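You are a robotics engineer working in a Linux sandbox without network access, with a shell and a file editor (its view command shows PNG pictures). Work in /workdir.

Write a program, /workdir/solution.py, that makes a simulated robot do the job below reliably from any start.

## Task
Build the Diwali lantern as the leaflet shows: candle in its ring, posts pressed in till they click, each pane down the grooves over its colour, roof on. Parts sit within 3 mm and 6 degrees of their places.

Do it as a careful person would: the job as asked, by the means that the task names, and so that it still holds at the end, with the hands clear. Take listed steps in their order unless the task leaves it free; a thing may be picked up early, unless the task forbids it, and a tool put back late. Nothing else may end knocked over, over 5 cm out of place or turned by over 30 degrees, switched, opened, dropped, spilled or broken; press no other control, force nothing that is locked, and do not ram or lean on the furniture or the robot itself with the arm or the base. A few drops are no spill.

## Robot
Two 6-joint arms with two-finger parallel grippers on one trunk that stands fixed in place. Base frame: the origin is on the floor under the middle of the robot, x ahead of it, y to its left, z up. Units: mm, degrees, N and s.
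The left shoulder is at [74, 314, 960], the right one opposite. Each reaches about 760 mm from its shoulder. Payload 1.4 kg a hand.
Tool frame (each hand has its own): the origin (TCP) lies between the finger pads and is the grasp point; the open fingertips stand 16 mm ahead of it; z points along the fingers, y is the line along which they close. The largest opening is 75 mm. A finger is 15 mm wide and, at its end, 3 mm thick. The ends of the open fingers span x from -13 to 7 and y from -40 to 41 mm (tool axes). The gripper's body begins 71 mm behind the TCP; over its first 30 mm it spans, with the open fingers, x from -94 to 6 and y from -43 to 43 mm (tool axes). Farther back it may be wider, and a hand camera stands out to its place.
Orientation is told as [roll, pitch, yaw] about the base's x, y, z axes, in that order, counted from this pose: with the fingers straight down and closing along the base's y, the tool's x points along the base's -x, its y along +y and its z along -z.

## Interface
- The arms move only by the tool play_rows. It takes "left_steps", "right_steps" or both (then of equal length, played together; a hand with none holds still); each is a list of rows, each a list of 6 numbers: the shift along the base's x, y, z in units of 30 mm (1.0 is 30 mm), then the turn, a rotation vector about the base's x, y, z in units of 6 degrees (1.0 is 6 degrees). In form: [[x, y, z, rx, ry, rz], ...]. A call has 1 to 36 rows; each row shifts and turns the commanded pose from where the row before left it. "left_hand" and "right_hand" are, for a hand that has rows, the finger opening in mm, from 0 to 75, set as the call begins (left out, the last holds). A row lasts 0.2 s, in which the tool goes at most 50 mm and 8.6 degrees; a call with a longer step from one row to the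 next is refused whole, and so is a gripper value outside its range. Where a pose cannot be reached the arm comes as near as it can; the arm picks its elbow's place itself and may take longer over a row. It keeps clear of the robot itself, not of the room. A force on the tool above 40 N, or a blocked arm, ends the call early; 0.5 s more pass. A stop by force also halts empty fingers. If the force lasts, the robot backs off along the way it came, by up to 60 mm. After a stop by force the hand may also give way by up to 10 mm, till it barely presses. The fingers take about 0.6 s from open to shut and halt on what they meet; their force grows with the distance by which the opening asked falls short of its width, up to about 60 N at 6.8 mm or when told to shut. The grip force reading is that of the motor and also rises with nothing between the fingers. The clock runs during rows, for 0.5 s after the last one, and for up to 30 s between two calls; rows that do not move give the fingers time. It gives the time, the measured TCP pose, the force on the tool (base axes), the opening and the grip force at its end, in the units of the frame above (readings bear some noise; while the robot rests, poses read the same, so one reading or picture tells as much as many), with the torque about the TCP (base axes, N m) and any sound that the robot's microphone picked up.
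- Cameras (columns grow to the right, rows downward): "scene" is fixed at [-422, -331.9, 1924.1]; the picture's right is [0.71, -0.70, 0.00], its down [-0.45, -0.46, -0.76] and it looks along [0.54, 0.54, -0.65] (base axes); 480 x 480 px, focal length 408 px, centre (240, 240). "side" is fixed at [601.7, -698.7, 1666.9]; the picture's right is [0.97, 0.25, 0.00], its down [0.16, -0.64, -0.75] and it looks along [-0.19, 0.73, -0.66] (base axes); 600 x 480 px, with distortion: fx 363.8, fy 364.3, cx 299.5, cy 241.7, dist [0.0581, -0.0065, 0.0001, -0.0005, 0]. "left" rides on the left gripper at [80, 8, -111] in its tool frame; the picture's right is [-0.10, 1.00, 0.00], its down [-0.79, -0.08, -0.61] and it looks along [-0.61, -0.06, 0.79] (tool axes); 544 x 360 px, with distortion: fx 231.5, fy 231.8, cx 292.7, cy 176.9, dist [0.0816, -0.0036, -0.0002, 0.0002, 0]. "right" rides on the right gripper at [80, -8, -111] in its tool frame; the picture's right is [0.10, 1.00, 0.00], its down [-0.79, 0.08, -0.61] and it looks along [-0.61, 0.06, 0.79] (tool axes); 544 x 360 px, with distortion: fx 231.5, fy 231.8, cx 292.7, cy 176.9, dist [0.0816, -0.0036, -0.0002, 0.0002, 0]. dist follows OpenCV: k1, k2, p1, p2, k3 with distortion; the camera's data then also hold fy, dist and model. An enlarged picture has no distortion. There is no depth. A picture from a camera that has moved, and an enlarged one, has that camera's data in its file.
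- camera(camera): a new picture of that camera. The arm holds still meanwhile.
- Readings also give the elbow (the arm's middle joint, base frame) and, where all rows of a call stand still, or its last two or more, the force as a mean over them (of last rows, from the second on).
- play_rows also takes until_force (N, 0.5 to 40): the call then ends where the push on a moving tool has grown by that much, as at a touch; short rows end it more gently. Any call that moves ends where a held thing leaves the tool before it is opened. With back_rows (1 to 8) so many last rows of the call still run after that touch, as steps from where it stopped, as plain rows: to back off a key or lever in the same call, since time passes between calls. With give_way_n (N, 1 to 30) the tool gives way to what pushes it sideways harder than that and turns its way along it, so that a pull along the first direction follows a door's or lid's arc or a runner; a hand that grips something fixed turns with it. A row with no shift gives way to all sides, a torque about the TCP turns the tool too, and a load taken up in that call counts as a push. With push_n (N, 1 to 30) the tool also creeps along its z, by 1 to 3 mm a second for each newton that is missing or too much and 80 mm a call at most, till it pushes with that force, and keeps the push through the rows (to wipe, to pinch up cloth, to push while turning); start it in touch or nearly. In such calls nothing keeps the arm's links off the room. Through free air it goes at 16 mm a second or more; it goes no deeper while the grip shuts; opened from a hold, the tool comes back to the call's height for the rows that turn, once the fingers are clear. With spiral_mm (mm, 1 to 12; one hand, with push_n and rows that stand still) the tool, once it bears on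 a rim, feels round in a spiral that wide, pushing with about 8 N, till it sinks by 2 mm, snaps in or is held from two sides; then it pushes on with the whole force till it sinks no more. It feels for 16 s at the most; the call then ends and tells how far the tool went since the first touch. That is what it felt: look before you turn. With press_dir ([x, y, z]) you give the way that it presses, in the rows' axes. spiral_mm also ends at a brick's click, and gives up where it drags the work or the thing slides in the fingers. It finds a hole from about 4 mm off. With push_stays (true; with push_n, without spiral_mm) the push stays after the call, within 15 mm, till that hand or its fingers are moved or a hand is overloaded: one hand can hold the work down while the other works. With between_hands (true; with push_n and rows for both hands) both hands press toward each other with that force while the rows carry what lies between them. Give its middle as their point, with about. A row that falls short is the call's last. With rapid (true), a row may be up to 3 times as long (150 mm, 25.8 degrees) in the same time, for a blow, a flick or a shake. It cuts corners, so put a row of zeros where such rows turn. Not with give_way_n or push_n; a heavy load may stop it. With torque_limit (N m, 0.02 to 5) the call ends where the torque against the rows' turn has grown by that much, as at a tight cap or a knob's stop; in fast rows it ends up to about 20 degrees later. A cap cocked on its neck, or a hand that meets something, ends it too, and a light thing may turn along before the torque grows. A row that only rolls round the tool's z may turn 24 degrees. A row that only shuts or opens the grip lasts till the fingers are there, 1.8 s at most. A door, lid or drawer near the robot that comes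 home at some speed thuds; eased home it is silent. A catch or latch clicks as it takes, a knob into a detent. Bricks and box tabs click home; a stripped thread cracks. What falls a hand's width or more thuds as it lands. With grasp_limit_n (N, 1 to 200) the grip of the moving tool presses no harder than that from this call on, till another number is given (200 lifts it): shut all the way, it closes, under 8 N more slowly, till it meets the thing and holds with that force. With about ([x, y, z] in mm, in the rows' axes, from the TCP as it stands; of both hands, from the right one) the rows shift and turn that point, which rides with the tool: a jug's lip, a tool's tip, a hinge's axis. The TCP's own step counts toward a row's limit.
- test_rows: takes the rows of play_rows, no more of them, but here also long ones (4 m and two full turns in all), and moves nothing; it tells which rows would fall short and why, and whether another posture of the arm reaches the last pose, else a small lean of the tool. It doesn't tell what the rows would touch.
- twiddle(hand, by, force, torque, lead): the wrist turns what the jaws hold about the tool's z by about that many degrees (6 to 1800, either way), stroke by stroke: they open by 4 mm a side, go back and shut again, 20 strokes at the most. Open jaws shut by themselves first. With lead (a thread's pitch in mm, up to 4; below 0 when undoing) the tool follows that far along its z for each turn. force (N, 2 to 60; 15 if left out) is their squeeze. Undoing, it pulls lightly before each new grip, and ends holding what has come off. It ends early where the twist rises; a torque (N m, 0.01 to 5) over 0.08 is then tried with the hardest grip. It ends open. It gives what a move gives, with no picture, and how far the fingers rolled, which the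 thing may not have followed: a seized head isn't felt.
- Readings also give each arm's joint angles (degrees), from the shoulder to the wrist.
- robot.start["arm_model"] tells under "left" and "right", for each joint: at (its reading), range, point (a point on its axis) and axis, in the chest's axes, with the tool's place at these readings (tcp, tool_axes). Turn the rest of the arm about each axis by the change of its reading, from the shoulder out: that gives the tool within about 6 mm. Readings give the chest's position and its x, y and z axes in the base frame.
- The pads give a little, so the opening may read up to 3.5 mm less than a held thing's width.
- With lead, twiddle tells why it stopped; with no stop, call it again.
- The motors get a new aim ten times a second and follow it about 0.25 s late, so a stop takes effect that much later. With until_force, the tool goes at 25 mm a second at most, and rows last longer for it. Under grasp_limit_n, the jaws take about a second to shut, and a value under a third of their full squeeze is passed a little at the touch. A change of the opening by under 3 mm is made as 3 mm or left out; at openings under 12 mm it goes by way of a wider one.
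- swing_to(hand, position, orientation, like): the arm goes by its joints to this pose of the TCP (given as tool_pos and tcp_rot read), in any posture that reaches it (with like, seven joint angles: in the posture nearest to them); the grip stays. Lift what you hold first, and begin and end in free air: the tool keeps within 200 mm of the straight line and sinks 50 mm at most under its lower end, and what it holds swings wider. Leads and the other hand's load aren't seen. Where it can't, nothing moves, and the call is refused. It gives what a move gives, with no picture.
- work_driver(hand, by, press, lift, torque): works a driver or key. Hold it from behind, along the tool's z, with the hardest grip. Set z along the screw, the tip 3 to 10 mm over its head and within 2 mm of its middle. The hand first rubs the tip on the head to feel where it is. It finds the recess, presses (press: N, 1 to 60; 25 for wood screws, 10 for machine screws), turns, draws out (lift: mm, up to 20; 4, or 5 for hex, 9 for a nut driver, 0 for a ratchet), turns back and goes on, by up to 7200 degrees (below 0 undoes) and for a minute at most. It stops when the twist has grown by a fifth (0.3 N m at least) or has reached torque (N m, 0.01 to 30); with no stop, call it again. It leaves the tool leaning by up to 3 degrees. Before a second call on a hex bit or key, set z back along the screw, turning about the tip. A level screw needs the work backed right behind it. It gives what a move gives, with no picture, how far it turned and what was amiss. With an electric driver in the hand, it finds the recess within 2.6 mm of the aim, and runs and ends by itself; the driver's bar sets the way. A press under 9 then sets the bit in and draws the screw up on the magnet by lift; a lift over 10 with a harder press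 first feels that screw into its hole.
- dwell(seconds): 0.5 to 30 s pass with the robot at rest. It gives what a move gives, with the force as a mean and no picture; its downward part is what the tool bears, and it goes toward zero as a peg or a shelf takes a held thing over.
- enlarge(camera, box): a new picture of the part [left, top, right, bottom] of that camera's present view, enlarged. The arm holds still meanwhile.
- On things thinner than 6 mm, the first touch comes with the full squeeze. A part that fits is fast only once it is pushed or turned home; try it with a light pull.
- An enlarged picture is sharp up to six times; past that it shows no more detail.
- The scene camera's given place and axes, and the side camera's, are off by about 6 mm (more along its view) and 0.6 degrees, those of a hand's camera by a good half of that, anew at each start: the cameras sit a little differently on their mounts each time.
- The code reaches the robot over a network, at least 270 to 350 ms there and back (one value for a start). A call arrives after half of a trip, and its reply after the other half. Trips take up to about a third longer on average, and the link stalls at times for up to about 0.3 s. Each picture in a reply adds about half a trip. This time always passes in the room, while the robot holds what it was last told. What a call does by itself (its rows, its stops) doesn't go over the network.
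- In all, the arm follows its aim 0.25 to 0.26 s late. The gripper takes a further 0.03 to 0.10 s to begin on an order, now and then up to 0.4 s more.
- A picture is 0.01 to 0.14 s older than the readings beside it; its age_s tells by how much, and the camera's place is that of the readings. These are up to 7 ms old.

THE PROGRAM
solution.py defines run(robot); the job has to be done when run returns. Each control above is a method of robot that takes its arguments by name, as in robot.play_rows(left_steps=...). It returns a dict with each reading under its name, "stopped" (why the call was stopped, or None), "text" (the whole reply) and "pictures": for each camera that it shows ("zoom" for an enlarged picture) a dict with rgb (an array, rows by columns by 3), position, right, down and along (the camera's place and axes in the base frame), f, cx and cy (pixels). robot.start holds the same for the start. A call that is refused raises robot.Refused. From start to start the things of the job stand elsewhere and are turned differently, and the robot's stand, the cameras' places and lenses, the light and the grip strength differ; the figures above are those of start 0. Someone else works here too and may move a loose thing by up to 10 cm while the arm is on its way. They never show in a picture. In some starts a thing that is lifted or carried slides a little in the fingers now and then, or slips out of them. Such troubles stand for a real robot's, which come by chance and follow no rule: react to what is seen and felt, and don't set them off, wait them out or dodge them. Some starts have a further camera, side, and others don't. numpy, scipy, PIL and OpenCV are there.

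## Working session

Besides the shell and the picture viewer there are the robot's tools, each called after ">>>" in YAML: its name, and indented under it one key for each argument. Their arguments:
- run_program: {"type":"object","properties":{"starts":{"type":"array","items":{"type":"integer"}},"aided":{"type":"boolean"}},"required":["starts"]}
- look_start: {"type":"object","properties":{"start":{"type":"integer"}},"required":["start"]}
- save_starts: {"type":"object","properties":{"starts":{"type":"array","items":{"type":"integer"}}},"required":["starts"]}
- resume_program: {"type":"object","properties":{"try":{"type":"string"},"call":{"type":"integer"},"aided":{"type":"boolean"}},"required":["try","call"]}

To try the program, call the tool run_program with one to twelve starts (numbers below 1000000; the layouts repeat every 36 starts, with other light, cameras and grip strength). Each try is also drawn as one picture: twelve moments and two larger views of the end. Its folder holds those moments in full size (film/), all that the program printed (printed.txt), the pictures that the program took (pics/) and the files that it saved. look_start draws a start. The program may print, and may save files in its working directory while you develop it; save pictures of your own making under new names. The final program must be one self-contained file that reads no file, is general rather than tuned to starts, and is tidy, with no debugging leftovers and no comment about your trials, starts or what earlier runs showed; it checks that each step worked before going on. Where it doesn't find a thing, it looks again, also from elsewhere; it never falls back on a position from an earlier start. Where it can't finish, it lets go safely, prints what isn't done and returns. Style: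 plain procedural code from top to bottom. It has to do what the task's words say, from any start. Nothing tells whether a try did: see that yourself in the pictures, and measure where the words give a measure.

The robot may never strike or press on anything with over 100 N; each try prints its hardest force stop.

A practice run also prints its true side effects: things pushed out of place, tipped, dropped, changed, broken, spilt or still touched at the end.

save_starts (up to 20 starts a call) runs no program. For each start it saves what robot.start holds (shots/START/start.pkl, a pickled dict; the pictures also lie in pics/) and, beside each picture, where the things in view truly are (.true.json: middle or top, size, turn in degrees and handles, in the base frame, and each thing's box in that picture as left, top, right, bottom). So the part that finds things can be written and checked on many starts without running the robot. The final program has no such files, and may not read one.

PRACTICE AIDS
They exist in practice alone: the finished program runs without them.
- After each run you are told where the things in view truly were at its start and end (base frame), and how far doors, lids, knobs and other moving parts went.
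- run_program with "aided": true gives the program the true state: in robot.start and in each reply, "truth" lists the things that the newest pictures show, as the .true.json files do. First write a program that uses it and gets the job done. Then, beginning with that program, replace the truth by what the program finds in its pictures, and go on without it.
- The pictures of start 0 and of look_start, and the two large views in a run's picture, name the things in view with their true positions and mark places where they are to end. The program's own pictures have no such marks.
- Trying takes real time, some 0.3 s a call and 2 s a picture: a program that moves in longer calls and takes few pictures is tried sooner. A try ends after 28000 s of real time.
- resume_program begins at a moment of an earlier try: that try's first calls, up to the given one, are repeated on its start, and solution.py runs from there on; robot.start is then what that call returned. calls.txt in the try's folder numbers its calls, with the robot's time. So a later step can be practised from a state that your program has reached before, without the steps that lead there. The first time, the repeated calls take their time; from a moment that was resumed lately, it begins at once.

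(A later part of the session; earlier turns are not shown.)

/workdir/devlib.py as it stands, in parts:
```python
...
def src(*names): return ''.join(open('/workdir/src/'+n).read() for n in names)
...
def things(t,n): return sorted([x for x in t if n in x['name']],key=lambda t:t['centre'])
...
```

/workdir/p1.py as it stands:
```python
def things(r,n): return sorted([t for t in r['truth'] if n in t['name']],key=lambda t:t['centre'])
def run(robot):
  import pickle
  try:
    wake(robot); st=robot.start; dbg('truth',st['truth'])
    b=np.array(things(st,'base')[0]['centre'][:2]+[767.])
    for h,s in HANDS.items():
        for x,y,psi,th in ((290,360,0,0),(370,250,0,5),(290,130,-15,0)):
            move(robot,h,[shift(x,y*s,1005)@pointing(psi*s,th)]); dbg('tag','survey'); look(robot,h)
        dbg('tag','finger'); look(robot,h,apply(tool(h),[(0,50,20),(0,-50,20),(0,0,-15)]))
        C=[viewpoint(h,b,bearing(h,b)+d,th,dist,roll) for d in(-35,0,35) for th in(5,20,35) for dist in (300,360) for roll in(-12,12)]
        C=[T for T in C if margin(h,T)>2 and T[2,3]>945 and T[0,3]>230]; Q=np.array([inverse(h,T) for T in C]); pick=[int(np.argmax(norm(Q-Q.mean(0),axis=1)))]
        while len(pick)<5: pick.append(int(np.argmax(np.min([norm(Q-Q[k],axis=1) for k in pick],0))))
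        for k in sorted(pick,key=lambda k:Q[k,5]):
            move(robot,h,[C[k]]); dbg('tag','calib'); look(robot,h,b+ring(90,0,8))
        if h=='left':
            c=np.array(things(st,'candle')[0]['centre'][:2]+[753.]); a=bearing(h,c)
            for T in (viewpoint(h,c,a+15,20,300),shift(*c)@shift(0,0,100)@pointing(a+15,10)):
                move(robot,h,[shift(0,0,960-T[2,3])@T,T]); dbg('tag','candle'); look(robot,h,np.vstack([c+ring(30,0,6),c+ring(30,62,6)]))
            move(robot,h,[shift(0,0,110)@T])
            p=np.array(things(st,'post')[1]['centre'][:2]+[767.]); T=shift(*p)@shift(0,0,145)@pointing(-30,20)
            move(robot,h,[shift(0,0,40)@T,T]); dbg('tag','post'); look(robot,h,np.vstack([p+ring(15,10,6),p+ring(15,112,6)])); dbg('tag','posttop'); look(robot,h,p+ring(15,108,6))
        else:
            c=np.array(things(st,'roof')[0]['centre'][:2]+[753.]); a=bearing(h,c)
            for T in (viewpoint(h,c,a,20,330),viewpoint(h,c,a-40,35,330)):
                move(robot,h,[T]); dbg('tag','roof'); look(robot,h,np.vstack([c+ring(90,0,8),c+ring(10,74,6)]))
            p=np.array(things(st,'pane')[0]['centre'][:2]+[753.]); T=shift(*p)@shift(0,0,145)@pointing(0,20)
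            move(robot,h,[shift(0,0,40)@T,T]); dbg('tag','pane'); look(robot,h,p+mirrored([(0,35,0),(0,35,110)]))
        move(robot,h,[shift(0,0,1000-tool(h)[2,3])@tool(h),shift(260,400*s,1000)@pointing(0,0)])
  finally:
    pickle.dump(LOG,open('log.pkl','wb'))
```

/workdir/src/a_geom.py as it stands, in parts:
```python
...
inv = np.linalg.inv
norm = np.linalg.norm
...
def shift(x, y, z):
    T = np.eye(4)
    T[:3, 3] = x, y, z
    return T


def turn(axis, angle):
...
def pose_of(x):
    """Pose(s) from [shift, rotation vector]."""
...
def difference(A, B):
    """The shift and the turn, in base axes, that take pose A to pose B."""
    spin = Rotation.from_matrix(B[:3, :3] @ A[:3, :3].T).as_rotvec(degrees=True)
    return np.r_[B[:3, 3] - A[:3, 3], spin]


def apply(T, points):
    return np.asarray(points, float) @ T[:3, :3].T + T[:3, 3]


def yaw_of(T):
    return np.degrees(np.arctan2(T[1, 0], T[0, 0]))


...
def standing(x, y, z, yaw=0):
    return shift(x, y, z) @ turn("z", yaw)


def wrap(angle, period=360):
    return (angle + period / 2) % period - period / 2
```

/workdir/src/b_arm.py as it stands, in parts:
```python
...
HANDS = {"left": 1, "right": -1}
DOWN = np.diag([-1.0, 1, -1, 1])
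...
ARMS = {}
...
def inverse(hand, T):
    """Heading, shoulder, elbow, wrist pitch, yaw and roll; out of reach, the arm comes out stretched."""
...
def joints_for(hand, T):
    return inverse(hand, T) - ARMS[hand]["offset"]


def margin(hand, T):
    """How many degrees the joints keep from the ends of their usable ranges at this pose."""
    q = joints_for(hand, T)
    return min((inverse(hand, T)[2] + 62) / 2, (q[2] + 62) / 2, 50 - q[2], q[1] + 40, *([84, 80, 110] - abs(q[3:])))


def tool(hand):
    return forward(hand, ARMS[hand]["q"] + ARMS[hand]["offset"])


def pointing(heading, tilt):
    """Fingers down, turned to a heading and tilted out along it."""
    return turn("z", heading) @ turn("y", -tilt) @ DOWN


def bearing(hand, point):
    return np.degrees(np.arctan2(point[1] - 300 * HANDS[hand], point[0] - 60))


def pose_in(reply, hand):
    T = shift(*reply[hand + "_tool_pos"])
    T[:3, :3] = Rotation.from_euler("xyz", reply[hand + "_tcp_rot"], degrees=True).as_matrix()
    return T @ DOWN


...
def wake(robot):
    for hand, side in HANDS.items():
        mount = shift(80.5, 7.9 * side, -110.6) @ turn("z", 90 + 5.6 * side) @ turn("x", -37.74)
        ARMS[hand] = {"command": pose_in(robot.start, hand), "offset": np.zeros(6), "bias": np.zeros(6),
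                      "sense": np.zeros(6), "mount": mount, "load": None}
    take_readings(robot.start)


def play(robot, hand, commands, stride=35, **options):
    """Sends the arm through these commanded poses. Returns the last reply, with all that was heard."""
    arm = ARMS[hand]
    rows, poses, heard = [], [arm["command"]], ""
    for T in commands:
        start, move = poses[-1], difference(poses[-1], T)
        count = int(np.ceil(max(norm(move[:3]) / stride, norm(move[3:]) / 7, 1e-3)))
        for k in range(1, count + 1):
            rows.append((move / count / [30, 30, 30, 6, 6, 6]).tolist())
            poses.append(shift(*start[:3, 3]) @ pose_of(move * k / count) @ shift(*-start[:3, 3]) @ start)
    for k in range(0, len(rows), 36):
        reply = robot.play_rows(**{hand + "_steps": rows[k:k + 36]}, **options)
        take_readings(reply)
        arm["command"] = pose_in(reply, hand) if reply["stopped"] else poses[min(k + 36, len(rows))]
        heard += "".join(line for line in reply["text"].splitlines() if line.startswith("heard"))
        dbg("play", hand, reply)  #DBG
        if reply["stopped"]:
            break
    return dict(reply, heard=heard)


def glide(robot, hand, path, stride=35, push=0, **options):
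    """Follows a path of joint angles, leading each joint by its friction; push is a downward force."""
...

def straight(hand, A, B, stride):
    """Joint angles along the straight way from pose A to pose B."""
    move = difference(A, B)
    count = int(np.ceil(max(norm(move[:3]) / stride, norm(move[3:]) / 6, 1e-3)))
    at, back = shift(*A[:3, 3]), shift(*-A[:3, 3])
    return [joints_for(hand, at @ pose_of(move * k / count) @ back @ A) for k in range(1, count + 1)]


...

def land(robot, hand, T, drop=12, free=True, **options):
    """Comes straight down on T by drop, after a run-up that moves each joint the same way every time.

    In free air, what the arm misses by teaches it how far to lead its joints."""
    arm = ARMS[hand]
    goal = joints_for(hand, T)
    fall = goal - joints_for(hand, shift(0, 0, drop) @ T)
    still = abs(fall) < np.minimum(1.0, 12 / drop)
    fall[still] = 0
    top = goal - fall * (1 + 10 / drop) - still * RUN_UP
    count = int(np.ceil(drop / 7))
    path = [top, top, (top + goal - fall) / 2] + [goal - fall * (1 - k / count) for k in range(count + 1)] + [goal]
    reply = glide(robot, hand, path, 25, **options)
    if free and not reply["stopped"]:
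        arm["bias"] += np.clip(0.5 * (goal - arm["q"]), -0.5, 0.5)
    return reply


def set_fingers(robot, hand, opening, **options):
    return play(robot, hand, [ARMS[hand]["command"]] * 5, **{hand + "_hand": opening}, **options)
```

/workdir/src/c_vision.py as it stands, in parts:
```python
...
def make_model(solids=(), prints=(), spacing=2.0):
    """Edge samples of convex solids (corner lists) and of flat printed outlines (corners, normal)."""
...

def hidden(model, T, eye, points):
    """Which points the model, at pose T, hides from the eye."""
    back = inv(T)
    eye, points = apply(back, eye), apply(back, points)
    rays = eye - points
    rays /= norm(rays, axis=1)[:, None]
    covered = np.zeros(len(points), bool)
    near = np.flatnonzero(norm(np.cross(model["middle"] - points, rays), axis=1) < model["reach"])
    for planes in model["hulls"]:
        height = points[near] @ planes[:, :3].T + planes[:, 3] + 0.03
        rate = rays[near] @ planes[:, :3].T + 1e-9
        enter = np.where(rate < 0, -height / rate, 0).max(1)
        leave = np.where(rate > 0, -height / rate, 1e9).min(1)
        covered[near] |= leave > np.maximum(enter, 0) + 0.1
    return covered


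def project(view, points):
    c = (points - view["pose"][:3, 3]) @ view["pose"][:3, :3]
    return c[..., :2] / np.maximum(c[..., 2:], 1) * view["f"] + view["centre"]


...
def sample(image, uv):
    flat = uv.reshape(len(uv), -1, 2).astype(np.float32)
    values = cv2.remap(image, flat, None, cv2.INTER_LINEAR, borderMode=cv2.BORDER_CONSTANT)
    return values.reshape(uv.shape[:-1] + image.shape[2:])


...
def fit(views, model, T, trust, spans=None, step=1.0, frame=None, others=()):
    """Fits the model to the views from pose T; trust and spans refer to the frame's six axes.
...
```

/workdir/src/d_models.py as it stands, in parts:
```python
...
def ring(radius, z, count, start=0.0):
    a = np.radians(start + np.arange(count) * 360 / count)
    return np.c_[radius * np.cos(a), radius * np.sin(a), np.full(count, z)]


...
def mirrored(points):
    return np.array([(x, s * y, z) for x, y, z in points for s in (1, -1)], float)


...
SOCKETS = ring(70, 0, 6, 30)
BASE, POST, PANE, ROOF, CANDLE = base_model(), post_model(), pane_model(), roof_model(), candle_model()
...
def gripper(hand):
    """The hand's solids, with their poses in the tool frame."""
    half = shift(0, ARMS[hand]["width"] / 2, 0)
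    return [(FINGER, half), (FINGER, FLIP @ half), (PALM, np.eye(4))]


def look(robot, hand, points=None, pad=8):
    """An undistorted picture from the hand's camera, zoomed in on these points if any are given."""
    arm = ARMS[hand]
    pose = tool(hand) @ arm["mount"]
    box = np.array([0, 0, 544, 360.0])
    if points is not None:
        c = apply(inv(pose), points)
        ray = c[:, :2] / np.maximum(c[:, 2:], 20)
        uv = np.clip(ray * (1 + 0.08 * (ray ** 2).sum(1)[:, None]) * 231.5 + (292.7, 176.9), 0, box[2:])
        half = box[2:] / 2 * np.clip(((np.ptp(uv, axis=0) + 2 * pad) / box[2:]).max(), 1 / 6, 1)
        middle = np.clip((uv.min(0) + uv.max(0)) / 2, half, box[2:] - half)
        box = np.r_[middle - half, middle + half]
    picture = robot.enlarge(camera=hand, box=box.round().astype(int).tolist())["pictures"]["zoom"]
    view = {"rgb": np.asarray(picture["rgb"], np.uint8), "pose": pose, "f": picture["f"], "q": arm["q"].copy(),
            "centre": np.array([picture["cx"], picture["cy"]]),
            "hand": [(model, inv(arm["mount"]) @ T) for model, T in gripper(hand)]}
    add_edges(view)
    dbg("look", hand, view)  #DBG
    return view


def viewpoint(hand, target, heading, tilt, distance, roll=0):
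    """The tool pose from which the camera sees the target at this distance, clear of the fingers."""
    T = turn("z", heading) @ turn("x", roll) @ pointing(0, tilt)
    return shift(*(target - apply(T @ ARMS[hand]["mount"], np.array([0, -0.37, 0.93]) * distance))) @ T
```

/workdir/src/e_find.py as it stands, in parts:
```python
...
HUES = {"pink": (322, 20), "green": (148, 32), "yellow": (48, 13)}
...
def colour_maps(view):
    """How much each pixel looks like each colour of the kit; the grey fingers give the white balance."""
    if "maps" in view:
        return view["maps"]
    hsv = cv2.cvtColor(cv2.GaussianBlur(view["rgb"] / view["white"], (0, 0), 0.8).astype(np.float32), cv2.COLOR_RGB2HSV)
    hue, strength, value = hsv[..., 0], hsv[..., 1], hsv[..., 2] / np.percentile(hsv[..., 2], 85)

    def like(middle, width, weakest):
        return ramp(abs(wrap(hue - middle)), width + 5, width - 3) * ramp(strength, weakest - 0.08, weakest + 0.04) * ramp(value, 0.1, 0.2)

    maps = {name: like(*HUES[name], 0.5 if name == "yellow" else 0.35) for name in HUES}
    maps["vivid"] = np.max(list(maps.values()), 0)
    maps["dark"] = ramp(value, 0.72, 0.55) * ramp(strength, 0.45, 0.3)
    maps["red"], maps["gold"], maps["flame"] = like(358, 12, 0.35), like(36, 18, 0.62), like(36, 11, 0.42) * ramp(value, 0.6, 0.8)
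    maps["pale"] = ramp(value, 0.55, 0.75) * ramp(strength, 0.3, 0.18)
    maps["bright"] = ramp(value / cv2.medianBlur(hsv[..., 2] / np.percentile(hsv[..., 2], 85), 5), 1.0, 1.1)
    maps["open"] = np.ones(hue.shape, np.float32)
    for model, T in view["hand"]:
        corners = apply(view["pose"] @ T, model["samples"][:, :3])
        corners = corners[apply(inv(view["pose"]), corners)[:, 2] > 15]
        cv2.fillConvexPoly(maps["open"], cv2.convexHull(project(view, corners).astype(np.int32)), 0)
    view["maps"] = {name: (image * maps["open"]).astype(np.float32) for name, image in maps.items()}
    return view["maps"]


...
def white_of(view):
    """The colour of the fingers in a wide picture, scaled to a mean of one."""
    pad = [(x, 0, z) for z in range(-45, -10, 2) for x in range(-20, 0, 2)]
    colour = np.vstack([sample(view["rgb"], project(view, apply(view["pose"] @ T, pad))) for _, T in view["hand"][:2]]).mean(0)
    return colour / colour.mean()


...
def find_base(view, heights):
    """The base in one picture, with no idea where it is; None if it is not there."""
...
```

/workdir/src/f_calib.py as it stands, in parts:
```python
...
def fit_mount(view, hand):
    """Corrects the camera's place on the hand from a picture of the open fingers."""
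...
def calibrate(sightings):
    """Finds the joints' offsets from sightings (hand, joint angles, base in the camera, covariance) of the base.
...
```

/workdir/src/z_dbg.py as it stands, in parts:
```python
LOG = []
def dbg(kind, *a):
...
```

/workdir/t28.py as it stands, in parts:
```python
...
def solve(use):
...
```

```bash
cd /workdir && python3 - <<'E'
s=open('src/b_arm.py').read()
i=s.index('def straight'); j=s.index('def land')
s=s[:i]+'''def between(hand, A, B, stride):
    """Poses on the way from A to B, which runs round the arm's foot as far as their bearings differ."""
    foot = shift(60, 300 * HANDS[hand], 0)
    a, b = bearing(hand, A[:3, 3]), bearing(hand, B[:3, 3])
    whole = difference(A, B)
    count = int(np.ceil(max(norm(whole[:3]) / stride, norm(whole[3:]) / 6, 1e-3)))
    A, B = turn("z", -a) @ inv(foot) @ A, turn("z", -b) @ inv(foot) @ B
    move, at = difference(A, B), shift(*A[:3, 3])
    return [foot @ turn("z", a + (b - a) * s) @ at @ pose_of(move * s) @ inv(at) @ A for s in np.arange(1, count + 1) / count]


def move(robot, hand, poses, stride=30, **options):
    """Moves through these poses, with a short halt at each corner."""
    path, last = [], tool(hand)
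    for T in poses:
        path += path[-1:] + [joints_for(hand, P) for P in between(hand, last, T, stride)]
        last = T
    return glide(robot, hand, path, 45, **options)


'''+s[j:]
s=s.replace('''        arm["command"] = pose_in(reply, hand) if reply["stopped"] else poses[min(k + 36, len(rows))]
''','''        cut_short = reply["stopped"] or "out of reach" in reply["text"]
        arm["command"] = pose_in(reply, hand) if cut_short else poses[min(k + 36, len(rows))]
''').replace('''        if reply["stopped"]:
            break
    return dict(reply, heard=heard)''','''        if cut_short:
            break
    return dict(reply, heard=heard, stopped=reply["stopped"] or ("out of reach" if cut_short else None))''')
open('src/b_arm.py','w').write(s)
s=open('src/d_models.py').read()
i=s.index('def viewpoint')
s=s[:i]+'''def viewpoint(hand, target, heading, tilt, distance, roll=0, aim=21):
    """The tool pose from which the camera sees the target at this distance, aim degrees clear of the fingertips."""
    T = turn("z", heading) @ turn("x", roll) @ pointing(0, tilt)
    return shift(*(target - apply(T @ ARMS[hand]["mount"] @ turn("x", aim), (0, 0, distance)))) @ T


'''
open('src/d_models.py','w').write(s)
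open('src/g_plan.py','w').write('''# ---------------------------------------------------------------- planning

# For each kind: upright columns (x, y, top, radius) that hold it, how high it is gripped and with which point of
# the pads, the angle at which it repeats, its width, the opening and force to take it, and its lowest point.
KINDS = {
    "base": dict(model=BASE, columns=[(0, 0, 8, 24), (0, 0, 0, 88)], grip=0.5, pad=(1, 0, 16), repeat=15,
                 width=47, opening=64, force=40, foot=-14),
    "candle": dict(model=CANDLE, columns=[(0, 0, 42, 19), (0, 0, 62, 5)], grip=27, pad=(-2, 0, 4), repeat=15,
                   width=38, opening=66, force=30, foot=0),
    "post": dict(model=POST, columns=[(0, 0, 112, 10.6)], grip=90, pad=(-3, 0, 4), repeat=60,
                 width=20, opening=46, force=200, foot=-10),
    "pane": dict(model=PANE, columns=[(0, y, 108, 4) for y in range(-24, 25, 12)], grip=93, pad=(-2, 0, 8), repeat=180,
                 width=56.7, opening=75, force=25, foot=0),
    "roof": dict(model=ROOF, columns=[(0, 0, 74, 11), (0, 0, 33, 45), (0, 0, 16, 87)], grip=58, pad=(-2, 0, 7), repeat=60,
                 width=21.5, opening=55, force=200, foot=0)}
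BODY = np.array([(80, 0, -111, 24), (45, 0, -112, 18), (-44, 0, -150, 45), (-44, 0, -215, 45)]
                + [(x, y, -90, 32) for x in (-18, -62) for y in (-22, 22)], float)
FINGERS = np.array([(x, y, z, r) for x, z, r in ((-3, 2, 16), (-20, -40, 30)) for y in (-40, 40)], float)
PARTS = []


def placed_at(T, balls):
    balls = np.asarray(balls, float)
    return np.c_[apply(T, balls[:, :3]), balls[:, 3]]


def standing_parts(but=None):
    return [p for p in PARTS if p is not but and p["pose"] is not None]


def columns_of(parts):
    return np.vstack([[(0, 0, 0, 1)]] + [placed_at(p["pose"], KINDS[p["kind"]]["columns"]) for p in parts])


def clearance(balls, columns):
    aside = np.maximum(norm(balls[:, None, :2] - columns[:, :2], axis=2) - columns[:, 3], 0)
    return (np.hypot(aside, np.maximum(balls[:, None, 2] - columns[:, 2], 0)) - balls[:, 3:]).min()


def slack(hand, T, columns):
    """Roughly how many mm the hand keeps from the parts, the robot's own body and the end of its reach."""
    balls = placed_at(T, BODY)
    x, y, z = balls[0, :3]
    return min(3 * margin(hand, T), clearance(balls, columns), max(x - 185, z - 897),
               np.hypot(x - 60, abs(y) - 300) - 94, T[0, 3] - 215)


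def hands_apart(A, B):
    a, b = placed_at(A, np.vstack([BODY, FINGERS])), placed_at(B, np.vstack([BODY, FINGERS]))
    return (norm(a[:, None, :3] - b[:, :3], axis=2) - a[:, 3:] - b[:, 3]).min()


def grip_on(kind, tilt, heading=0):
    """The tool's pose in the part's frame."""
    return shift(0, 0, KINDS[kind]["grip"]) @ pointing(heading, tilt) @ shift(*-np.array(KINDS[kind]["pad"], float))


def raised(hand, T, z):
    """The pose lifted to height z, and drawn in toward the arm as far as that needs."""
    T = shift(0, 0, max(z - T[2, 3], 0)) @ T
    inward = standing(0, 0, 0, bearing(hand, T[:3, 3]))[:3, 0] * -10
    for _ in range(9):
        if inverse(hand, T)[2] > -52:
            break
        T = shift(*inward) @ T
    return T


def way_out(hand, kind, pose, grip, rise, columns):
    """The tool's poses from a part's place up to carrying height, and the slack on that way."""
    T = pose @ grip
    hanging = T[2, 3] - pose[2, 3] - KINDS[kind]["foot"]
    poses = [T, shift(0, 0, rise) @ T]
    poses.append(raised(hand, poses[1], columns[:, 2].max() + 18 + hanging))
    room = min(slack(hand, P, columns) for P in poses)
    if room > -20 and norm(poses[2][:2, 3] - T[:2, 3]) > 1:
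        foot = [(x, y, KINDS[kind]["foot"] + r, r) for x, y, _, r in KINDS[kind]["columns"]]
        room = min(room, *[clearance(placed_at(P @ inv(grip), foot), columns) for P in between(hand, poses[1], poses[2], 20)])
    return poses, room


def turns_for(hand, pose, repeat):
    """The turns about its own axis that leave a part looking the same and suit the arm."""
    ahead = bearing(hand, pose[:3, 3]) - yaw_of(pose)
    return [a for a in range(0, 360, repeat) if abs(wrap(a - ahead)) < 100]


def plan_carry(hand, part, goal, lift, lower):
    """The grip that serves best both where the part stands and at its goal, as (merit, grip, part's turn, goal)."""
    kind, columns, plans = part["kind"], columns_of(standing_parts(part)), []
    for tilt in range(-5, 56, 5):
        ends = []
        for pose, rise in ((part["pose"], lift), (goal, lower)):
            ends.append(max((min(way_out(hand, kind, pose @ turn("z", a), grip_on(kind, tilt), rise, columns)[1], 15)
                             - 0.01 * abs(wrap(yaw_of(pose) + a - bearing(hand, pose[:3, 3]))), a)
                            for a in turns_for(hand, pose, KINDS[kind]["repeat"])))
        plans.append((min(ends)[0] - 0.3 * abs(tilt - 18), min(ends)[0], tilt, ends[0][1], ends[1][1]))
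    return max(plans)[1:]


''')
E
cat > t34.py <<'E'
exec(open('devlib.py').read()); exec(src('a_geom.py','b_arm.py','c_vision.py','d_models.py','e_find.py','f_calib.py','g_plan.py','z_dbg.py'))
from lay import layout
import time
for h in HANDS: ARMS[h]=dict(offset=np.zeros(6))
def sim(x0,y0,bx,by,dyaw=0,flip=False):
    PARTS.clear(); yaw=bearing('right',(bx,by))+dyaw; B=standing(bx,by,767,yaw)
    PARTS.append(dict(kind='base',pose=B)); PARTS.append(dict(kind='candle',pose=B))
    posts=[dict(kind='post',pose=standing(x0+a,y0+b,767,0)@turn('z',30)) for a in(-70,0,70) for b in(230,170)]
    panes=[dict(kind='pane',pose=standing(x0-125+50*k,y0-165,753,0),c=c) for k,c in enumerate((0,1,2,1,0,2))]
    PARTS.extend(posts+panes); S=[B@shift(*s)@turn('z',0) for s in SOCKETS]; S.sort(key=lambda T:-norm(T[:2,3]-(60,300))); o=[];o2=[]
    for p,g in zip(posts,S):
        r,t,a,b=plan_carry('left',p,g,30,80); o.append('%d/%d'%(r,t)); p['pose']=g
    free=list(range(6))
    for p in panes:
        ks=sorted([k for k in free if k%3==p['c']],key=lambda k:norm((B@turn('z',60*k)@shift(60,0,0))[:2,3]-(60,-300)),reverse=flip); k=ks[0]; free.remove(k); g=B@turn('z',60*k)@shift(60.6,0,0)
        r,t,a,b=plan_carry('right',p,shift(0,0,35)@g,35,90); o2.append('%d/%d'%(r,t)); p['pose']=g
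    return ' '.join(o)+' | '+' '.join(o2)
if __name__=='__main__':
  for x0 in(371,421,471,521):
    for y0 in(-121,-21,79):
        bx=max(340,x0-85); by=np.clip(0,y0-35,y0+50); t0=time.time(); print(x0,y0,(bx,int(by)),sim(x0,y0,bx,by),'%.0fs'%(time.time()-t0))
E
python3 t34.py
```

```text
371 -121 (340, -71) 13/25 14/20 14/20 14/20 14/20 14/20 | 6/0 14/10 14/20 14/20 14/20 14/20 0s
371 -21 (340, 0) 14/20 14/20 14/20 14/20 14/20 14/20 | 13/5 11/15 14/20 14/25 14/20 14/25 0s
371 79 (340, 44) 6/15 14/15 14/20 14/20 14/20 14/20 | 14/20 14/25 14/25 14/30 14/25 14/30 0s
421 -121 (340, -71) 13/25 14/20 14/20 14/20 14/20 14/20 | 14/10 14/20 14/20 14/20 14/20 14/20 1s
421 -21 (340, 0) 14/20 14/20 14/20 14/20 14/20 14/20 | 14/15 14/20 14/20 14/25 14/20 14/25 0s
421 79 (340, 44) 14/20 14/20 14/20 14/20 14/20 14/20 | 14/20 14/25 14/25 14/30 14/25 14/30 0s
471 -121 (386, -71) 14/35 14/25 14/25 14/20 14/20 14/25 | 14/20 14/20 14/20 14/20 14/20 14/20 1s
471 -21 (386, 0) 14/20 14/20 14/20 14/20 14/20 14/20 | 14/20 14/25 14/25 14/30 14/25 14/30 1s
471 79 (386, 44) 14/20 14/20 14/20 14/20 14/20 14/20 | 14/20 14/35 14/35 14/35 14/30 14/35 1s
521 -121 (436, -71) 14/40 14/35 14/30 14/20 14/30 14/35 | 14/20 14/25 14/25 14/30 14/25 14/30 1s
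521 -21 (436, 0) 14/30 14/25 14/20 14/20 14/25 14/25 | 14/20 14/35 14/35 14/40 14/35 14/40 1s
521 79 (436, 44) 14/25 14/20 13/20 14/20 14/20 14/20 | 14/20 14/45 14/45 13/50 14/40 13/50 1s
```

```bash
cd /workdir && python3 - <<'E'
s=open('src/d_models.py').read()
s=s.replace('''            "hand": [(model, inv(arm["mount"]) @ T) for model, T in gripper(hand)]}''','''            "hand": [(model, inv(pose) @ tool(h) @ T) for h in (hand, OTHER[hand]) for model, T in gripper(h)]}''')
s=s.replace('''"q": arm["q"].copy(),''','''"q": arm["q"].copy(), "white": arm["white"],''')
open('src/d_models.py','w').write(s)
s=open('src/b_arm.py').read()
s=s.replace('DOWN = ','OTHER = {"left": "right", "right": "left"}\nDOWN = ',1).replace('"mount": mount, "load": None}','"mount": mount, "white": np.ones(3), "load": None}')
open('src/b_arm.py','w').write(s)
s=open('src/e_find.py').read()
s=s.replace('''        cv2.fillConvexPoly(maps["open"], cv2.convexHull(project(view, corners).astype(np.int32)), 0)''','''        if len(corners):
            cv2.fillConvexPoly(maps["open"], cv2.convexHull(project(view, corners).astype(np.int32)), 0)''')
open('src/e_find.py','w').write(s)
s=open('src/c_vision.py').read()
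s=s.replace('''def hidden(''','''def combine(pieces):
    """One model from (model, pose) pairs."""
    samples, hulls = [], []
    for model, T in pieces:
        s, R = model["samples"], T[:3, :3]
        samples.append(np.c_[apply(T, s[:, :3]), s[:, 3:6] @ R.T, s[:, 6:9] @ R.T, s[:, 9:12] @ R.T, s[:, 12]])
        hulls += [planes @ inv(T) for planes in model["hulls"]]
    samples = np.vstack(samples)
    middle = samples[:, :3].mean(0)
    return {"samples": samples, "hulls": hulls, "middle": middle, "reach": norm(samples[:, :3] - middle, axis=1).max() + 3}


def hidden(''')
open('src/c_vision.py','w').write(s)
s=open('src/g_plan.py').read()
s=s.replace('''def plan_carry(hand, part, goal, lift, lower):
    """The grip that serves best both where the part stands and at its goal, as (merit, grip, part's turn, goal)."""''','''def plan_carry(hand, part, goal, lift, lower):
    """The tilt that serves best both where the part stands and at its goal, as (slack, tilt, turn here, turn there)."""''')
s+='''def plan_watch(hand, target, work):
    """A pose from which the idle hand sees the target well and keeps clear of the working hand's poses."""
    columns, parts, plans = columns_of(standing_parts()), standing_parts(), []
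    across = yaw_of(work[-1] @ DOWN) + 90
    for heading, tilt, distance in itertools.product(np.arange(0, 121, 15) * -HANDS[hand], (15, 25, 35), (330, 390, 450, 510)):
        T = viewpoint(hand, target, heading, tilt, distance, aim=12)
        room = min(slack(hand, T, columns), T[2, 3] - columns[:, 2].max() - 45, 12)
        if room > -10:
            room = min(room, *[hands_apart(T, P) - 25 for P in work])
            plans.append((room - distance / 60 - abs(wrap(heading - across, 180)) / 15, T))
    plans = sorted(plans, key=lambda plan: -plan[0])[:12]
    spots = target + ring(9, 0, 6)

    def merit(plan):
        eye = (plan[1] @ ARMS[hand]["mount"])[:3, 3]
        return plan[0] - 8 * np.any([hidden(KINDS[p["kind"]]["model"], p["pose"], eye, spots) for p in parts], 0).mean()

    return max(plans, key=merit)[1]


'''
open('src/g_plan.py','w').write(s)
open('src/h_handle.py','w').write('''# ---------------------------------------------------------------- handling

class Trouble(Exception):
    """A step did not work."""


def part_of(kind):
    return next(p for p in PARTS if p["kind"] == kind)


def level(T):
    return standing(*T[:3, 3], yaw_of(T))


def set_base(T):
    """Notes where the base is, and with it all that is built on it."""
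    for part in PARTS:
        if part["seat"] is not None:
            part["pose"] = level(T) @ part["seat"]


def occluders(*but):
    return [(KINDS[p["kind"]]["model"], p["pose"]) for p in standing_parts() if not any(p is b for b in but)]


def extent(part, low=-20, high=200):
    """Points that span the part between two of its own heights."""
    points = KINDS[part["kind"]]["model"]["samples"][:, :3]
    return apply(part["pose"], points[(points[:, 2] > low) & (points[:, 2] < high)])


def checked(reply):
    if reply["stopped"]:
        raise Trouble("a move was cut short: " + reply["stopped"])
    return reply


def travel(robot, hand, T, **options):
    """Takes the empty hand to a pose by way of a height that clears the parts."""
    safe = columns_of(standing_parts())[:, 2].max() + 50
    poses = [raised(hand, P, safe) for P in (tool(hand), T)] + [T]
    poses = [P for P, last in zip(poses, [tool(hand)] + poses) if norm(difference(last, P)) > 2]
    if poses:
        checked(move(robot, hand, poses, **options))


def park(robot, hand):
    travel(robot, hand, shift(290, 430 * HANDS[hand], 1000) @ pointing(25 * HANDS[hand], 10))


def check_standing(robot, hand, part, span=8):
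    """Measures a standing part in a close picture; says whether it is there."""
    kind = part["kind"]
    view = look(robot, hand, extent(part), 14)
    others = occluders(part) + [(FIXTURES[kind], part["pose"])] * (kind in FIXTURES)
    model, spin = KINDS[kind]["model"], 0 if kind == "candle" else 4
    T, share, _ = fit([view], model, part["pose"], [5, 5, 2, 0.7, 0.7, 3], [span, span, 3, 0, 0, spin], 1.2, others=others)
    dbg("standing", kind, view["id"], part["pose"], T, share)  #DBG
    if share > 0.45:
        part["pose"] = T
    return share > 0.45


def take(robot, hand, part, tilt, spin):
    """Looks at the part from just above it, comes down round it and grips it."""
    kind = KINDS[part["kind"]]
    grip = grip_on(part["kind"], tilt, spin)
    drop = max(c[2] for c in kind["columns"]) - kind["grip"] + 24
    for _ in range(3):
        before = part["pose"]
        travel(robot, hand, shift(0, 0, drop) @ level(before) @ grip, **{hand + "_hand": kind["opening"]})
        if not check_standing(robot, hand, part):
            raise Trouble("the %s is not where it was" % part["kind"])
        if norm(difference(before, part["pose"])[:2]) < 7:
            break
    checked(land(robot, hand, level(part["pose"]) @ grip, drop - 8, free=part["kind"] != "base"))
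    reply = set_fingers(robot, hand, 0, grasp_limit_n=kind["force"])
    if abs(ARMS[hand]["width"] - kind["width"] + 1) > 3.5:
        let_go(robot, hand, part)
        raise Trouble("the fingers missed the " + part["kind"])
    part["grip"] = inv(part["pose"]) @ tool(hand)
    centred = apply(inv(part["grip"]), (0, 0, kind["grip"]))[1]
    part["grip"] = part["grip"] @ shift(0, centred, 0)
    ARMS[hand]["load"] = part


def let_go(robot, hand, part):
    """Takes the strain off the arm, opens the fingers and rises clear."""
    glide(robot, hand, [ARMS[hand]["q"]] * 2)
    set_fingers(robot, hand, KINDS[part["kind"]]["opening"])
    ARMS[hand]["load"] = None
    move(robot, hand, [raised(hand, shift(0, 0, 25) @ tool(hand), 0)], 12)


def check_held(robot, hand, part, view=None):
    """Measures how the part sits in the fingers. Returns the covariance, in the part's axes."""
    part["pose"] = tool(hand) @ inv(part["grip"])
    view = view or look(robot, hand, extent(part), 20)
    model, pads = KINDS[part["kind"]]["model"], part["pose"] @ grip_on(part["kind"], 0)
    pads[:3, :3] = level(tool(hand) @ DOWN)[:3, :3]
    for spans, step in (([2, 1, 4, 0, 2, 0], 1.0), ([8, 1, 30, 0, 12, 0], 1.6)):
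        T = fit([view], model, part["pose"], [3, 1.5, 3, 2, 3, 2], spans, step, pads)[0]
        T, share, spread = fit([view], model, T, [3, 3, 3, 2, 2, 2], None, 0.6)
        dbg("held", part["kind"], view["id"], part["pose"], T, share)  #DBG
        if share > 0.55:
            part["pose"], part["grip"] = T, inv(T) @ tool(hand)
            return spread
    raise Trouble("the %s is not seen in the fingers" % part["kind"])


def lantern():
    """The base with the posts that are in it: these parts, and their joint model."""
    parts = [p for p in PARTS if p["seat"] is not None and p["kind"] in ("base", "post")]
    return parts, combine([(KINDS[p["kind"]]["model"], p["seat"]) for p in parts])


def along_ray(view, T):
    """The covariance, in T's axes, that a small error of scale adds to a fit."""
    ray = np.r_[apply(inv(T), view["pose"][:3, 3]), 0, 0, 0] * 0.003
    return np.outer(ray, ray) + np.diag([0.08] * 3 + [0.15] * 3) ** 2


def measure(robot, hand, part, seat):
    """Where the held part is, seen from its seat: both hands' cameras measure it against the lantern."""
    base, model = part_of("base"), KINDS[part["kind"]]["model"]
    built, frame = lantern()
    part["pose"] = tool(hand) @ inv(part["grip"])
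    near = look(robot, hand, np.vstack([extent(part), apply(part["pose"], ring(50, -15, 8))]), 6)
    far = look(robot, OTHER[hand], np.vstack([extent(p) for p in built] + [extent(part, high=60)]), 4)
    spreads = [check_held(robot, hand, part, near)]
    T, share, spread = fit([far], model, part["pose"], [3, 3, 3, 1, 1, 1], [5, 5, 4, 0, 0, 0], 1.2, others=occluders(part))
    poses, spreads = [part["pose"], T], spreads + [spread if share > 0.4 else 100 * np.eye(6)]
    information, total, shares = np.zeros((6, 6)), np.zeros(6), []
    for view, P, spread in zip((near, far), poses, spreads):
        B, seen, doubt = fit([view], frame, base["pose"], [3, 3, 3, 0.6, 0.6, 1], [5, 5, 3, 0, 0, 0], 1.2, P, occluders(*built))
        if seen < 0.45:
            B, doubt = base["pose"], np.diag([3, 3, 3, 0.6, 0.6, 1]) ** 2
        weight = inv(spread + doubt + along_ray(view, P))
        x = difference(np.eye(4), inv(B @ seat) @ P)
        information, total, shares = information + weight, total + weight @ x, shares + [seen]
        dbg("measure", part["kind"], view["id"], P, B, share, seen, x, np.sqrt(np.diag(inv(weight))))  #DBG
    if max(shares) < 0.45:
        raise Trouble("the base is not where it was")
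    x = np.linalg.solve(information, total)
    set_base(part["pose"] @ inv(pose_of(x)) @ inv(seat))
    dbg("fused", part["kind"], x, np.sqrt(np.diag(inv(information))))  #DBG
    return x


def line_up(robot, hand, part, seat, hover):
    """Brings the held part to hover over its seat. Returns the tool's pose that would seat it."""
    goal = part_of("base")["pose"] @ seat @ part["grip"]
    for _ in range(5):
        checked(land(robot, hand, shift(0, 0, hover) @ goal, 8))
        x = measure(robot, hand, part, seat)
        goal = part["pose"] @ inv(pose_of(x)) @ part["grip"]
        if norm(x[:2]) < 2.5 and abs(x[2] - hover) < 4 and norm(x[3:]) < 1.5:
            return goal
    raise Trouble("the %s would not line up" % part["kind"])


def above(hand, goal):
    return tool(hand)[2, 3] - goal[2, 3]


def press(robot, hand, goal):
    """Pushes a post down ever harder; says whether it clicked."""
    for force in (6, 12, 18, 24, 30, 34):
        aim = shift(0, 0, -above(hand, goal) - 1) @ tool(hand)
        reply = glide(robot, hand, [joints_for(hand, aim)] * 3, 3, push=force)
        dbg("press", force, above(hand, goal), reply["heard"], reply["stopped"])  #DBG
        if "click" in reply["heard"] or reply["stopped"]:
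            return "click" in reply["heard"]
    return False


def check_seated(robot, hand, part, seat, span=3):
    """How far a part is off its seat, as this hand's camera shows it; None if it is not there."""
    base, (built, frame) = part_of("base"), lantern()
    part["pose"] = base["pose"] @ seat
    view = look(robot, hand, np.vstack([extent(p) for p in built + [part]]), 4)
    B, seen, _ = fit([view], frame, base["pose"], [3, 3, 3, 0.6, 0.6, 1], [6, 6, 3, 0, 0, 2], 1.2, others=occluders(*built))
    T, share, _ = fit([view], KINDS[part["kind"]]["model"], B @ seat, [1, 1, 5, 1, 1, 2], [0, 0, span, 0, 0, 0], 1.0,
                      others=[(model, B @ inv(base["pose"]) @ P) for model, P in occluders(part)])
    x = difference(np.eye(4), inv(B @ seat) @ T)
    dbg("seated", part["kind"], view["id"], T, B, share, seen, x)  #DBG
    return x if min(share, seen) > 0.4 else None


def fit_part(robot, hand, part, seat):
    """Carries a part to its seat on the lantern and puts it in."""
    name, base = part["kind"], part_of("base")
    hover, entry, release = SEATING[name]
    low = shift(0, 0, release) @ base["pose"] @ seat
    _, tilt, here, there = plan_carry(hand, part, low, 35, max(hover - release, 80))
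    seat, grip = seat @ turn("z", there - here), grip_on(name, tilt, here)
    columns = columns_of(standing_parts(part))
    inward = way_out(hand, name, shift(0, 0, release) @ base["pose"] @ seat, grip, max(hover - release, 80), columns)[0]
    work = inward + [part["pose"] @ grip, shift(0, 0, hover - release) @ inward[0]]
    dbg("plan", name, _, tilt, here, there)  #DBG
    travel(robot, OTHER[hand], plan_watch(OTHER[hand], apply(base["pose"] @ seat, (0, 0, hover - 8)), work), **{OTHER[hand] + "_hand": 75})
    take(robot, hand, part, tilt, here)
    outward = way_out(hand, name, part["pose"], part["grip"], 35, columns)[0]
    checked(move(robot, hand, outward[1:2], 12))
    checked(move(robot, hand, outward[2:]))
    check_held(robot, hand, part)
    inward = way_out(hand, name, shift(0, 0, release) @ base["pose"] @ seat, part["grip"], max(hover - release + 12, 80), columns)[0]
    checked(move(robot, hand, inward[:0:-1]))
    for _ in range(5):
        goal = line_up(robot, hand, part, seat, hover)
        checked(land(robot, hand, shift(0, 0, entry) @ goal, hover - entry - 4, free=False))
        dbg("entry", name, above(hand, goal) - entry, difference(goal, tool(hand)))  #DBG
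        if above(hand, goal) - entry < 4:
            break
        checked(move(robot, hand, [shift(0, 0, hover + 4) @ tool(hand)], 8))
    else:
        raise Trouble("the %s would not go in" % name)
    if name == "post" and not press(robot, hand, goal):
        raise Trouble("the post did not click")
    if name == "pane":
        checked(move(robot, hand, [shift(0, 0, release) @ goal], 8))
        dbg("lowered", name, above(hand, goal) - release, difference(goal, tool(hand)))  #DBG
    let_go(robot, hand, part)
    check_seated(robot, OTHER[hand], part, seat)
    part["seat"] = seat


def move_base(robot, goal):
    """Slides the base by its ring to where both arms reach all round it."""
    base = part_of("base")
    plans = {hand: plan_carry(hand, base, goal, 35, 35) for hand in HANDS}
    hand = max(HANDS, key=lambda h: plans[h][0] - 0.3 * abs(plans[h][1] - 5))
    _, tilt, here, there = plans[hand]
    dbg("plan", "base", hand, plans)  #DBG
    take(robot, hand, base, tilt, here)
    start, spin = level(base["pose"]), wrap(yaw_of(goal) - yaw_of(base["pose"]), 60)
    there = standing(*goal[:2, 3], start[2, 3] + 0.5, yaw_of(start))
    checked(move(robot, hand, [there @ base["grip"], there @ turn("z", spin) @ base["grip"]], 10))
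    set_base(tool(hand) @ inv(base["grip"]))
    let_go(robot, hand, base)
    if not check_standing(robot, hand, base):
        raise Trouble("the base is not where it was put")
    set_base(base["pose"])
    park(robot, hand)


''')
s=open('src/g_plan.py').read()
s=s.replace('BODY = np','''# Heights over the seat: to measure at, to feel whether it has entered, and to let go at.
SEATING = {"candle": (19, -1, -1), "post": (21, 2, 0), "pane": (122, 100, 33), "roof": (21, -1, -1)}
FIXTURES = {"post": make_model([mirrored([(x, 30, z) for x in (-30, 30) for z in (-0.1, -14)])]),
            "pane": make_model([mirrored([(x, 35, z) for x in (-8, 8) for z in (0, 21)])])}
BODY = np''')
open('src/g_plan.py','w').write(s)
open('src/i_survey.py','w').write('''# ---------------------------------------------------------------- survey

def sight_base(robot, hand, B, sightings):
    """Looks at the base from five very different postures and notes each sighting."""
    b, columns = B[:3, 3], np.array([(0, 0, 0, 1.0)])
    poses = [viewpoint(hand, b, bearing(hand, b) + d, tilt, distance, roll)
             for d, tilt, distance, roll in itertools.product((-35, 0, 35), (5, 20, 35), (300, 360), (-12, 12))]
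    poses = [T for T in poses if slack(hand, T, columns) > 8 and T[2, 3] > b[2] + 180]
    Q = np.array([inverse(hand, T) for T in poses])
    chosen = [norm(Q - Q.mean(0), axis=1).argmax()]
    while len(chosen) < 5:
        chosen.append(np.min([norm(Q - Q[k], axis=1) for k in chosen], 0).argmax())
    for k in sorted(chosen, key=lambda k: Q[k, 5]):
        move(robot, hand, [poses[k]])
        view = look(robot, hand, b + ring(115, 0, 8))
        T = find_base(view, [b[2]])
        if T is not None:
            T, _, spread = fit([view], BASE, T, [15, 15, 15, 4, 4, 4])
            sightings.append((hand, view["q"], inv(view["pose"]) @ T, spread))
            b = T[:3, 3]


def get_bearings(robot):
    """Calibrates the cameras and the arms on the fingers and the base. Returns the base's pose."""
    for hand in HANDS:
        park(robot, hand)
    B, sightings = None, []
    for hand, side in HANDS.items():
        mounted = False
        for x, y, heading, tilt in ((330, 200, -25, 15), (290, 130, -15, 0), (370, 200, -35, 10), (300, 260, -50, 5)):
            move(robot, hand, [shift(x, y * side, 1005) @ pointing(heading * side, tilt)], **{hand + "_hand": 75})
            mounted = mounted or fit_mount(look(robot, hand, apply(tool(hand), [(0, 50, 20), (0, -50, 20), (0, 0, -15)])), hand)
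            view = look(robot, hand)
            view["white"] = ARMS[hand]["white"] = white_of(view)
            B = find_base(view, range(700, 850, 35)) if B is None else B
            if mounted and B is not None:
                sight_base(robot, hand, B, sightings)
                break
        park(robot, hand)
    if min(sum(s[0] == hand for s in sightings) for hand in HANDS) < 3:
        raise Trouble("the base was not found")
    return calibrate(sightings)


''')
open('p3.py','w').write('''def things(r,n): return sorted([t for t in r['truth'] if n in t['name']],key=lambda t:t['centre'])
def run(robot):
  import pickle
  try:
    wake(robot); st=robot.start; dbg('truth',st['truth'])
    B=get_bearings(robot)
    b=things(st,'base')[0]; B=B@turn('z',60*round((b['yaw']-yaw_of(B))/60)); G=B@inv(standing(*b['centre'][:2],767,b['yaw'])); dbg('gauge',G)
    def add(kind,T,colour=None): PARTS.append(dict(kind=kind,pose=G@T,seat=None,colour=colour)); return PARTS[-1]
    base=add('base',inv(G)@B); base['seat']=np.eye(4)
    c=things(st,'candle')[0]; candle=add('candle',standing(*c['centre'][:2],753))
    c=things(st,'roof')[0]; roof=add('roof',standing(*c['centre'][:2],753,c['yaw']))
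    posts=[add('post',standing(*c['centre'][:2],767,30)) for c in sorted(things(st,'post'),key=lambda c:(c['centre'][0],-c['centre'][1]))]
    panes=[add('pane',standing(*c['centre'][:2],753,0),c['name'].split()[0]) for c in things(st,'pane')]
    for h,s in HANDS.items():
        t=B[:3,3]+(40,210*s,20)
        for d in (-35,0,35):
            C=[viewpoint(h,t,bearing(h,t)+d,tilt,dist) for tilt in(5,15,25,35) for dist in (400,360,320)]
            T=max(C,key=lambda T:min(slack(h,T,columns_of([])),T[2,3]-B[2,3]-170,8)+T[2,3]/1000)
            move(robot,h,[T]); dbg('tag','survey'); look(robot,h); dbg('tag','x')
        park(robot,h)
    x=max(340,panes[0]['pose'][0,3]+40); y=np.clip(0,panes[0]['pose'][1,3]+130,posts[1]['pose'][1,3]-120)
    move_base(robot,standing(x,y,B[2,3],bearing('right',(x,y))))
    travel(robot,'right',viewpoint('right',base['pose'][:3,3],bearing('right',base['pose'][:3,3]),15,330))
    v=look(robot,'right',extent(base)); m=colour_maps(v)
    marks=[max(HUES,key=lambda c:sample(m[c],project(v,apply(base['pose']@turn('z',60*k),[(49,y,0) for y in(-8,0,8)]))).sum()) for k in range(6)]; print(marks)
    fit_part(robot,'left',candle,np.eye(4))
    for p,s in zip(posts,sorted(SOCKETS,key=lambda s:-norm(apply(base['pose'],s)[:2]-(60,300)))):
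        fit_part(robot,'left',p,standing(*s,30))
    free=list(range(6))
    for p in panes:
        k=min([k for k in free if marks[k]==p['colour']],key=lambda k:norm((base['pose']@turn('z',60*k)@shift(60,0,0))[:2,3]-(60,-300))); free.remove(k)
        fit_part(robot,'right',p,turn('z',60*k)@shift(60.62,0,0))
    fit_part(robot,'right',roof,shift(0,0,103))
    for h in HANDS: park(robot,h)
  except Trouble as e: print('TROUBLE',e)
  finally:
    pickle.dump(LOG,open('log.pkl','wb'))
''')
E
sed -i "s/standing(\*c\['centre'\]\[:2\],767,30)/standing(*c['centre'][:2],767,0)/" p3.py; grep -n "add('post'" p3.py | cut -c1-90; sed -n '/def post_model/,/return/p' src/d_models.py
```

```text
12:    posts=[add('post',standing(*c['centre'][:2],767,0)) for c in sorted(things(st,'post
def post_model():
    """Origin where the peg meets the body; grooves face 0, 60, ... degrees."""
    section = [(10.57, 0)] + [apply(turn("z", -30), (r, 1.89, 0))[:2] for r in (5.88, 10.03)]
    rib = mirrored([(x, y, z) for x, y in section for z in (0, 106.8)] + [(10, 2.04, 112), (6.5, 0.3, 112)])
    core = np.vstack([ring(6.79, z, 6, 30) for z in (0, 112)])
    peg = np.vstack([ring(5.7, 0, 6), ring(5.7, -8.5, 6), ring(4.3, -10, 6)])
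    return make_model([core, peg] + around(apply(turn("z", 30), rib)))
```

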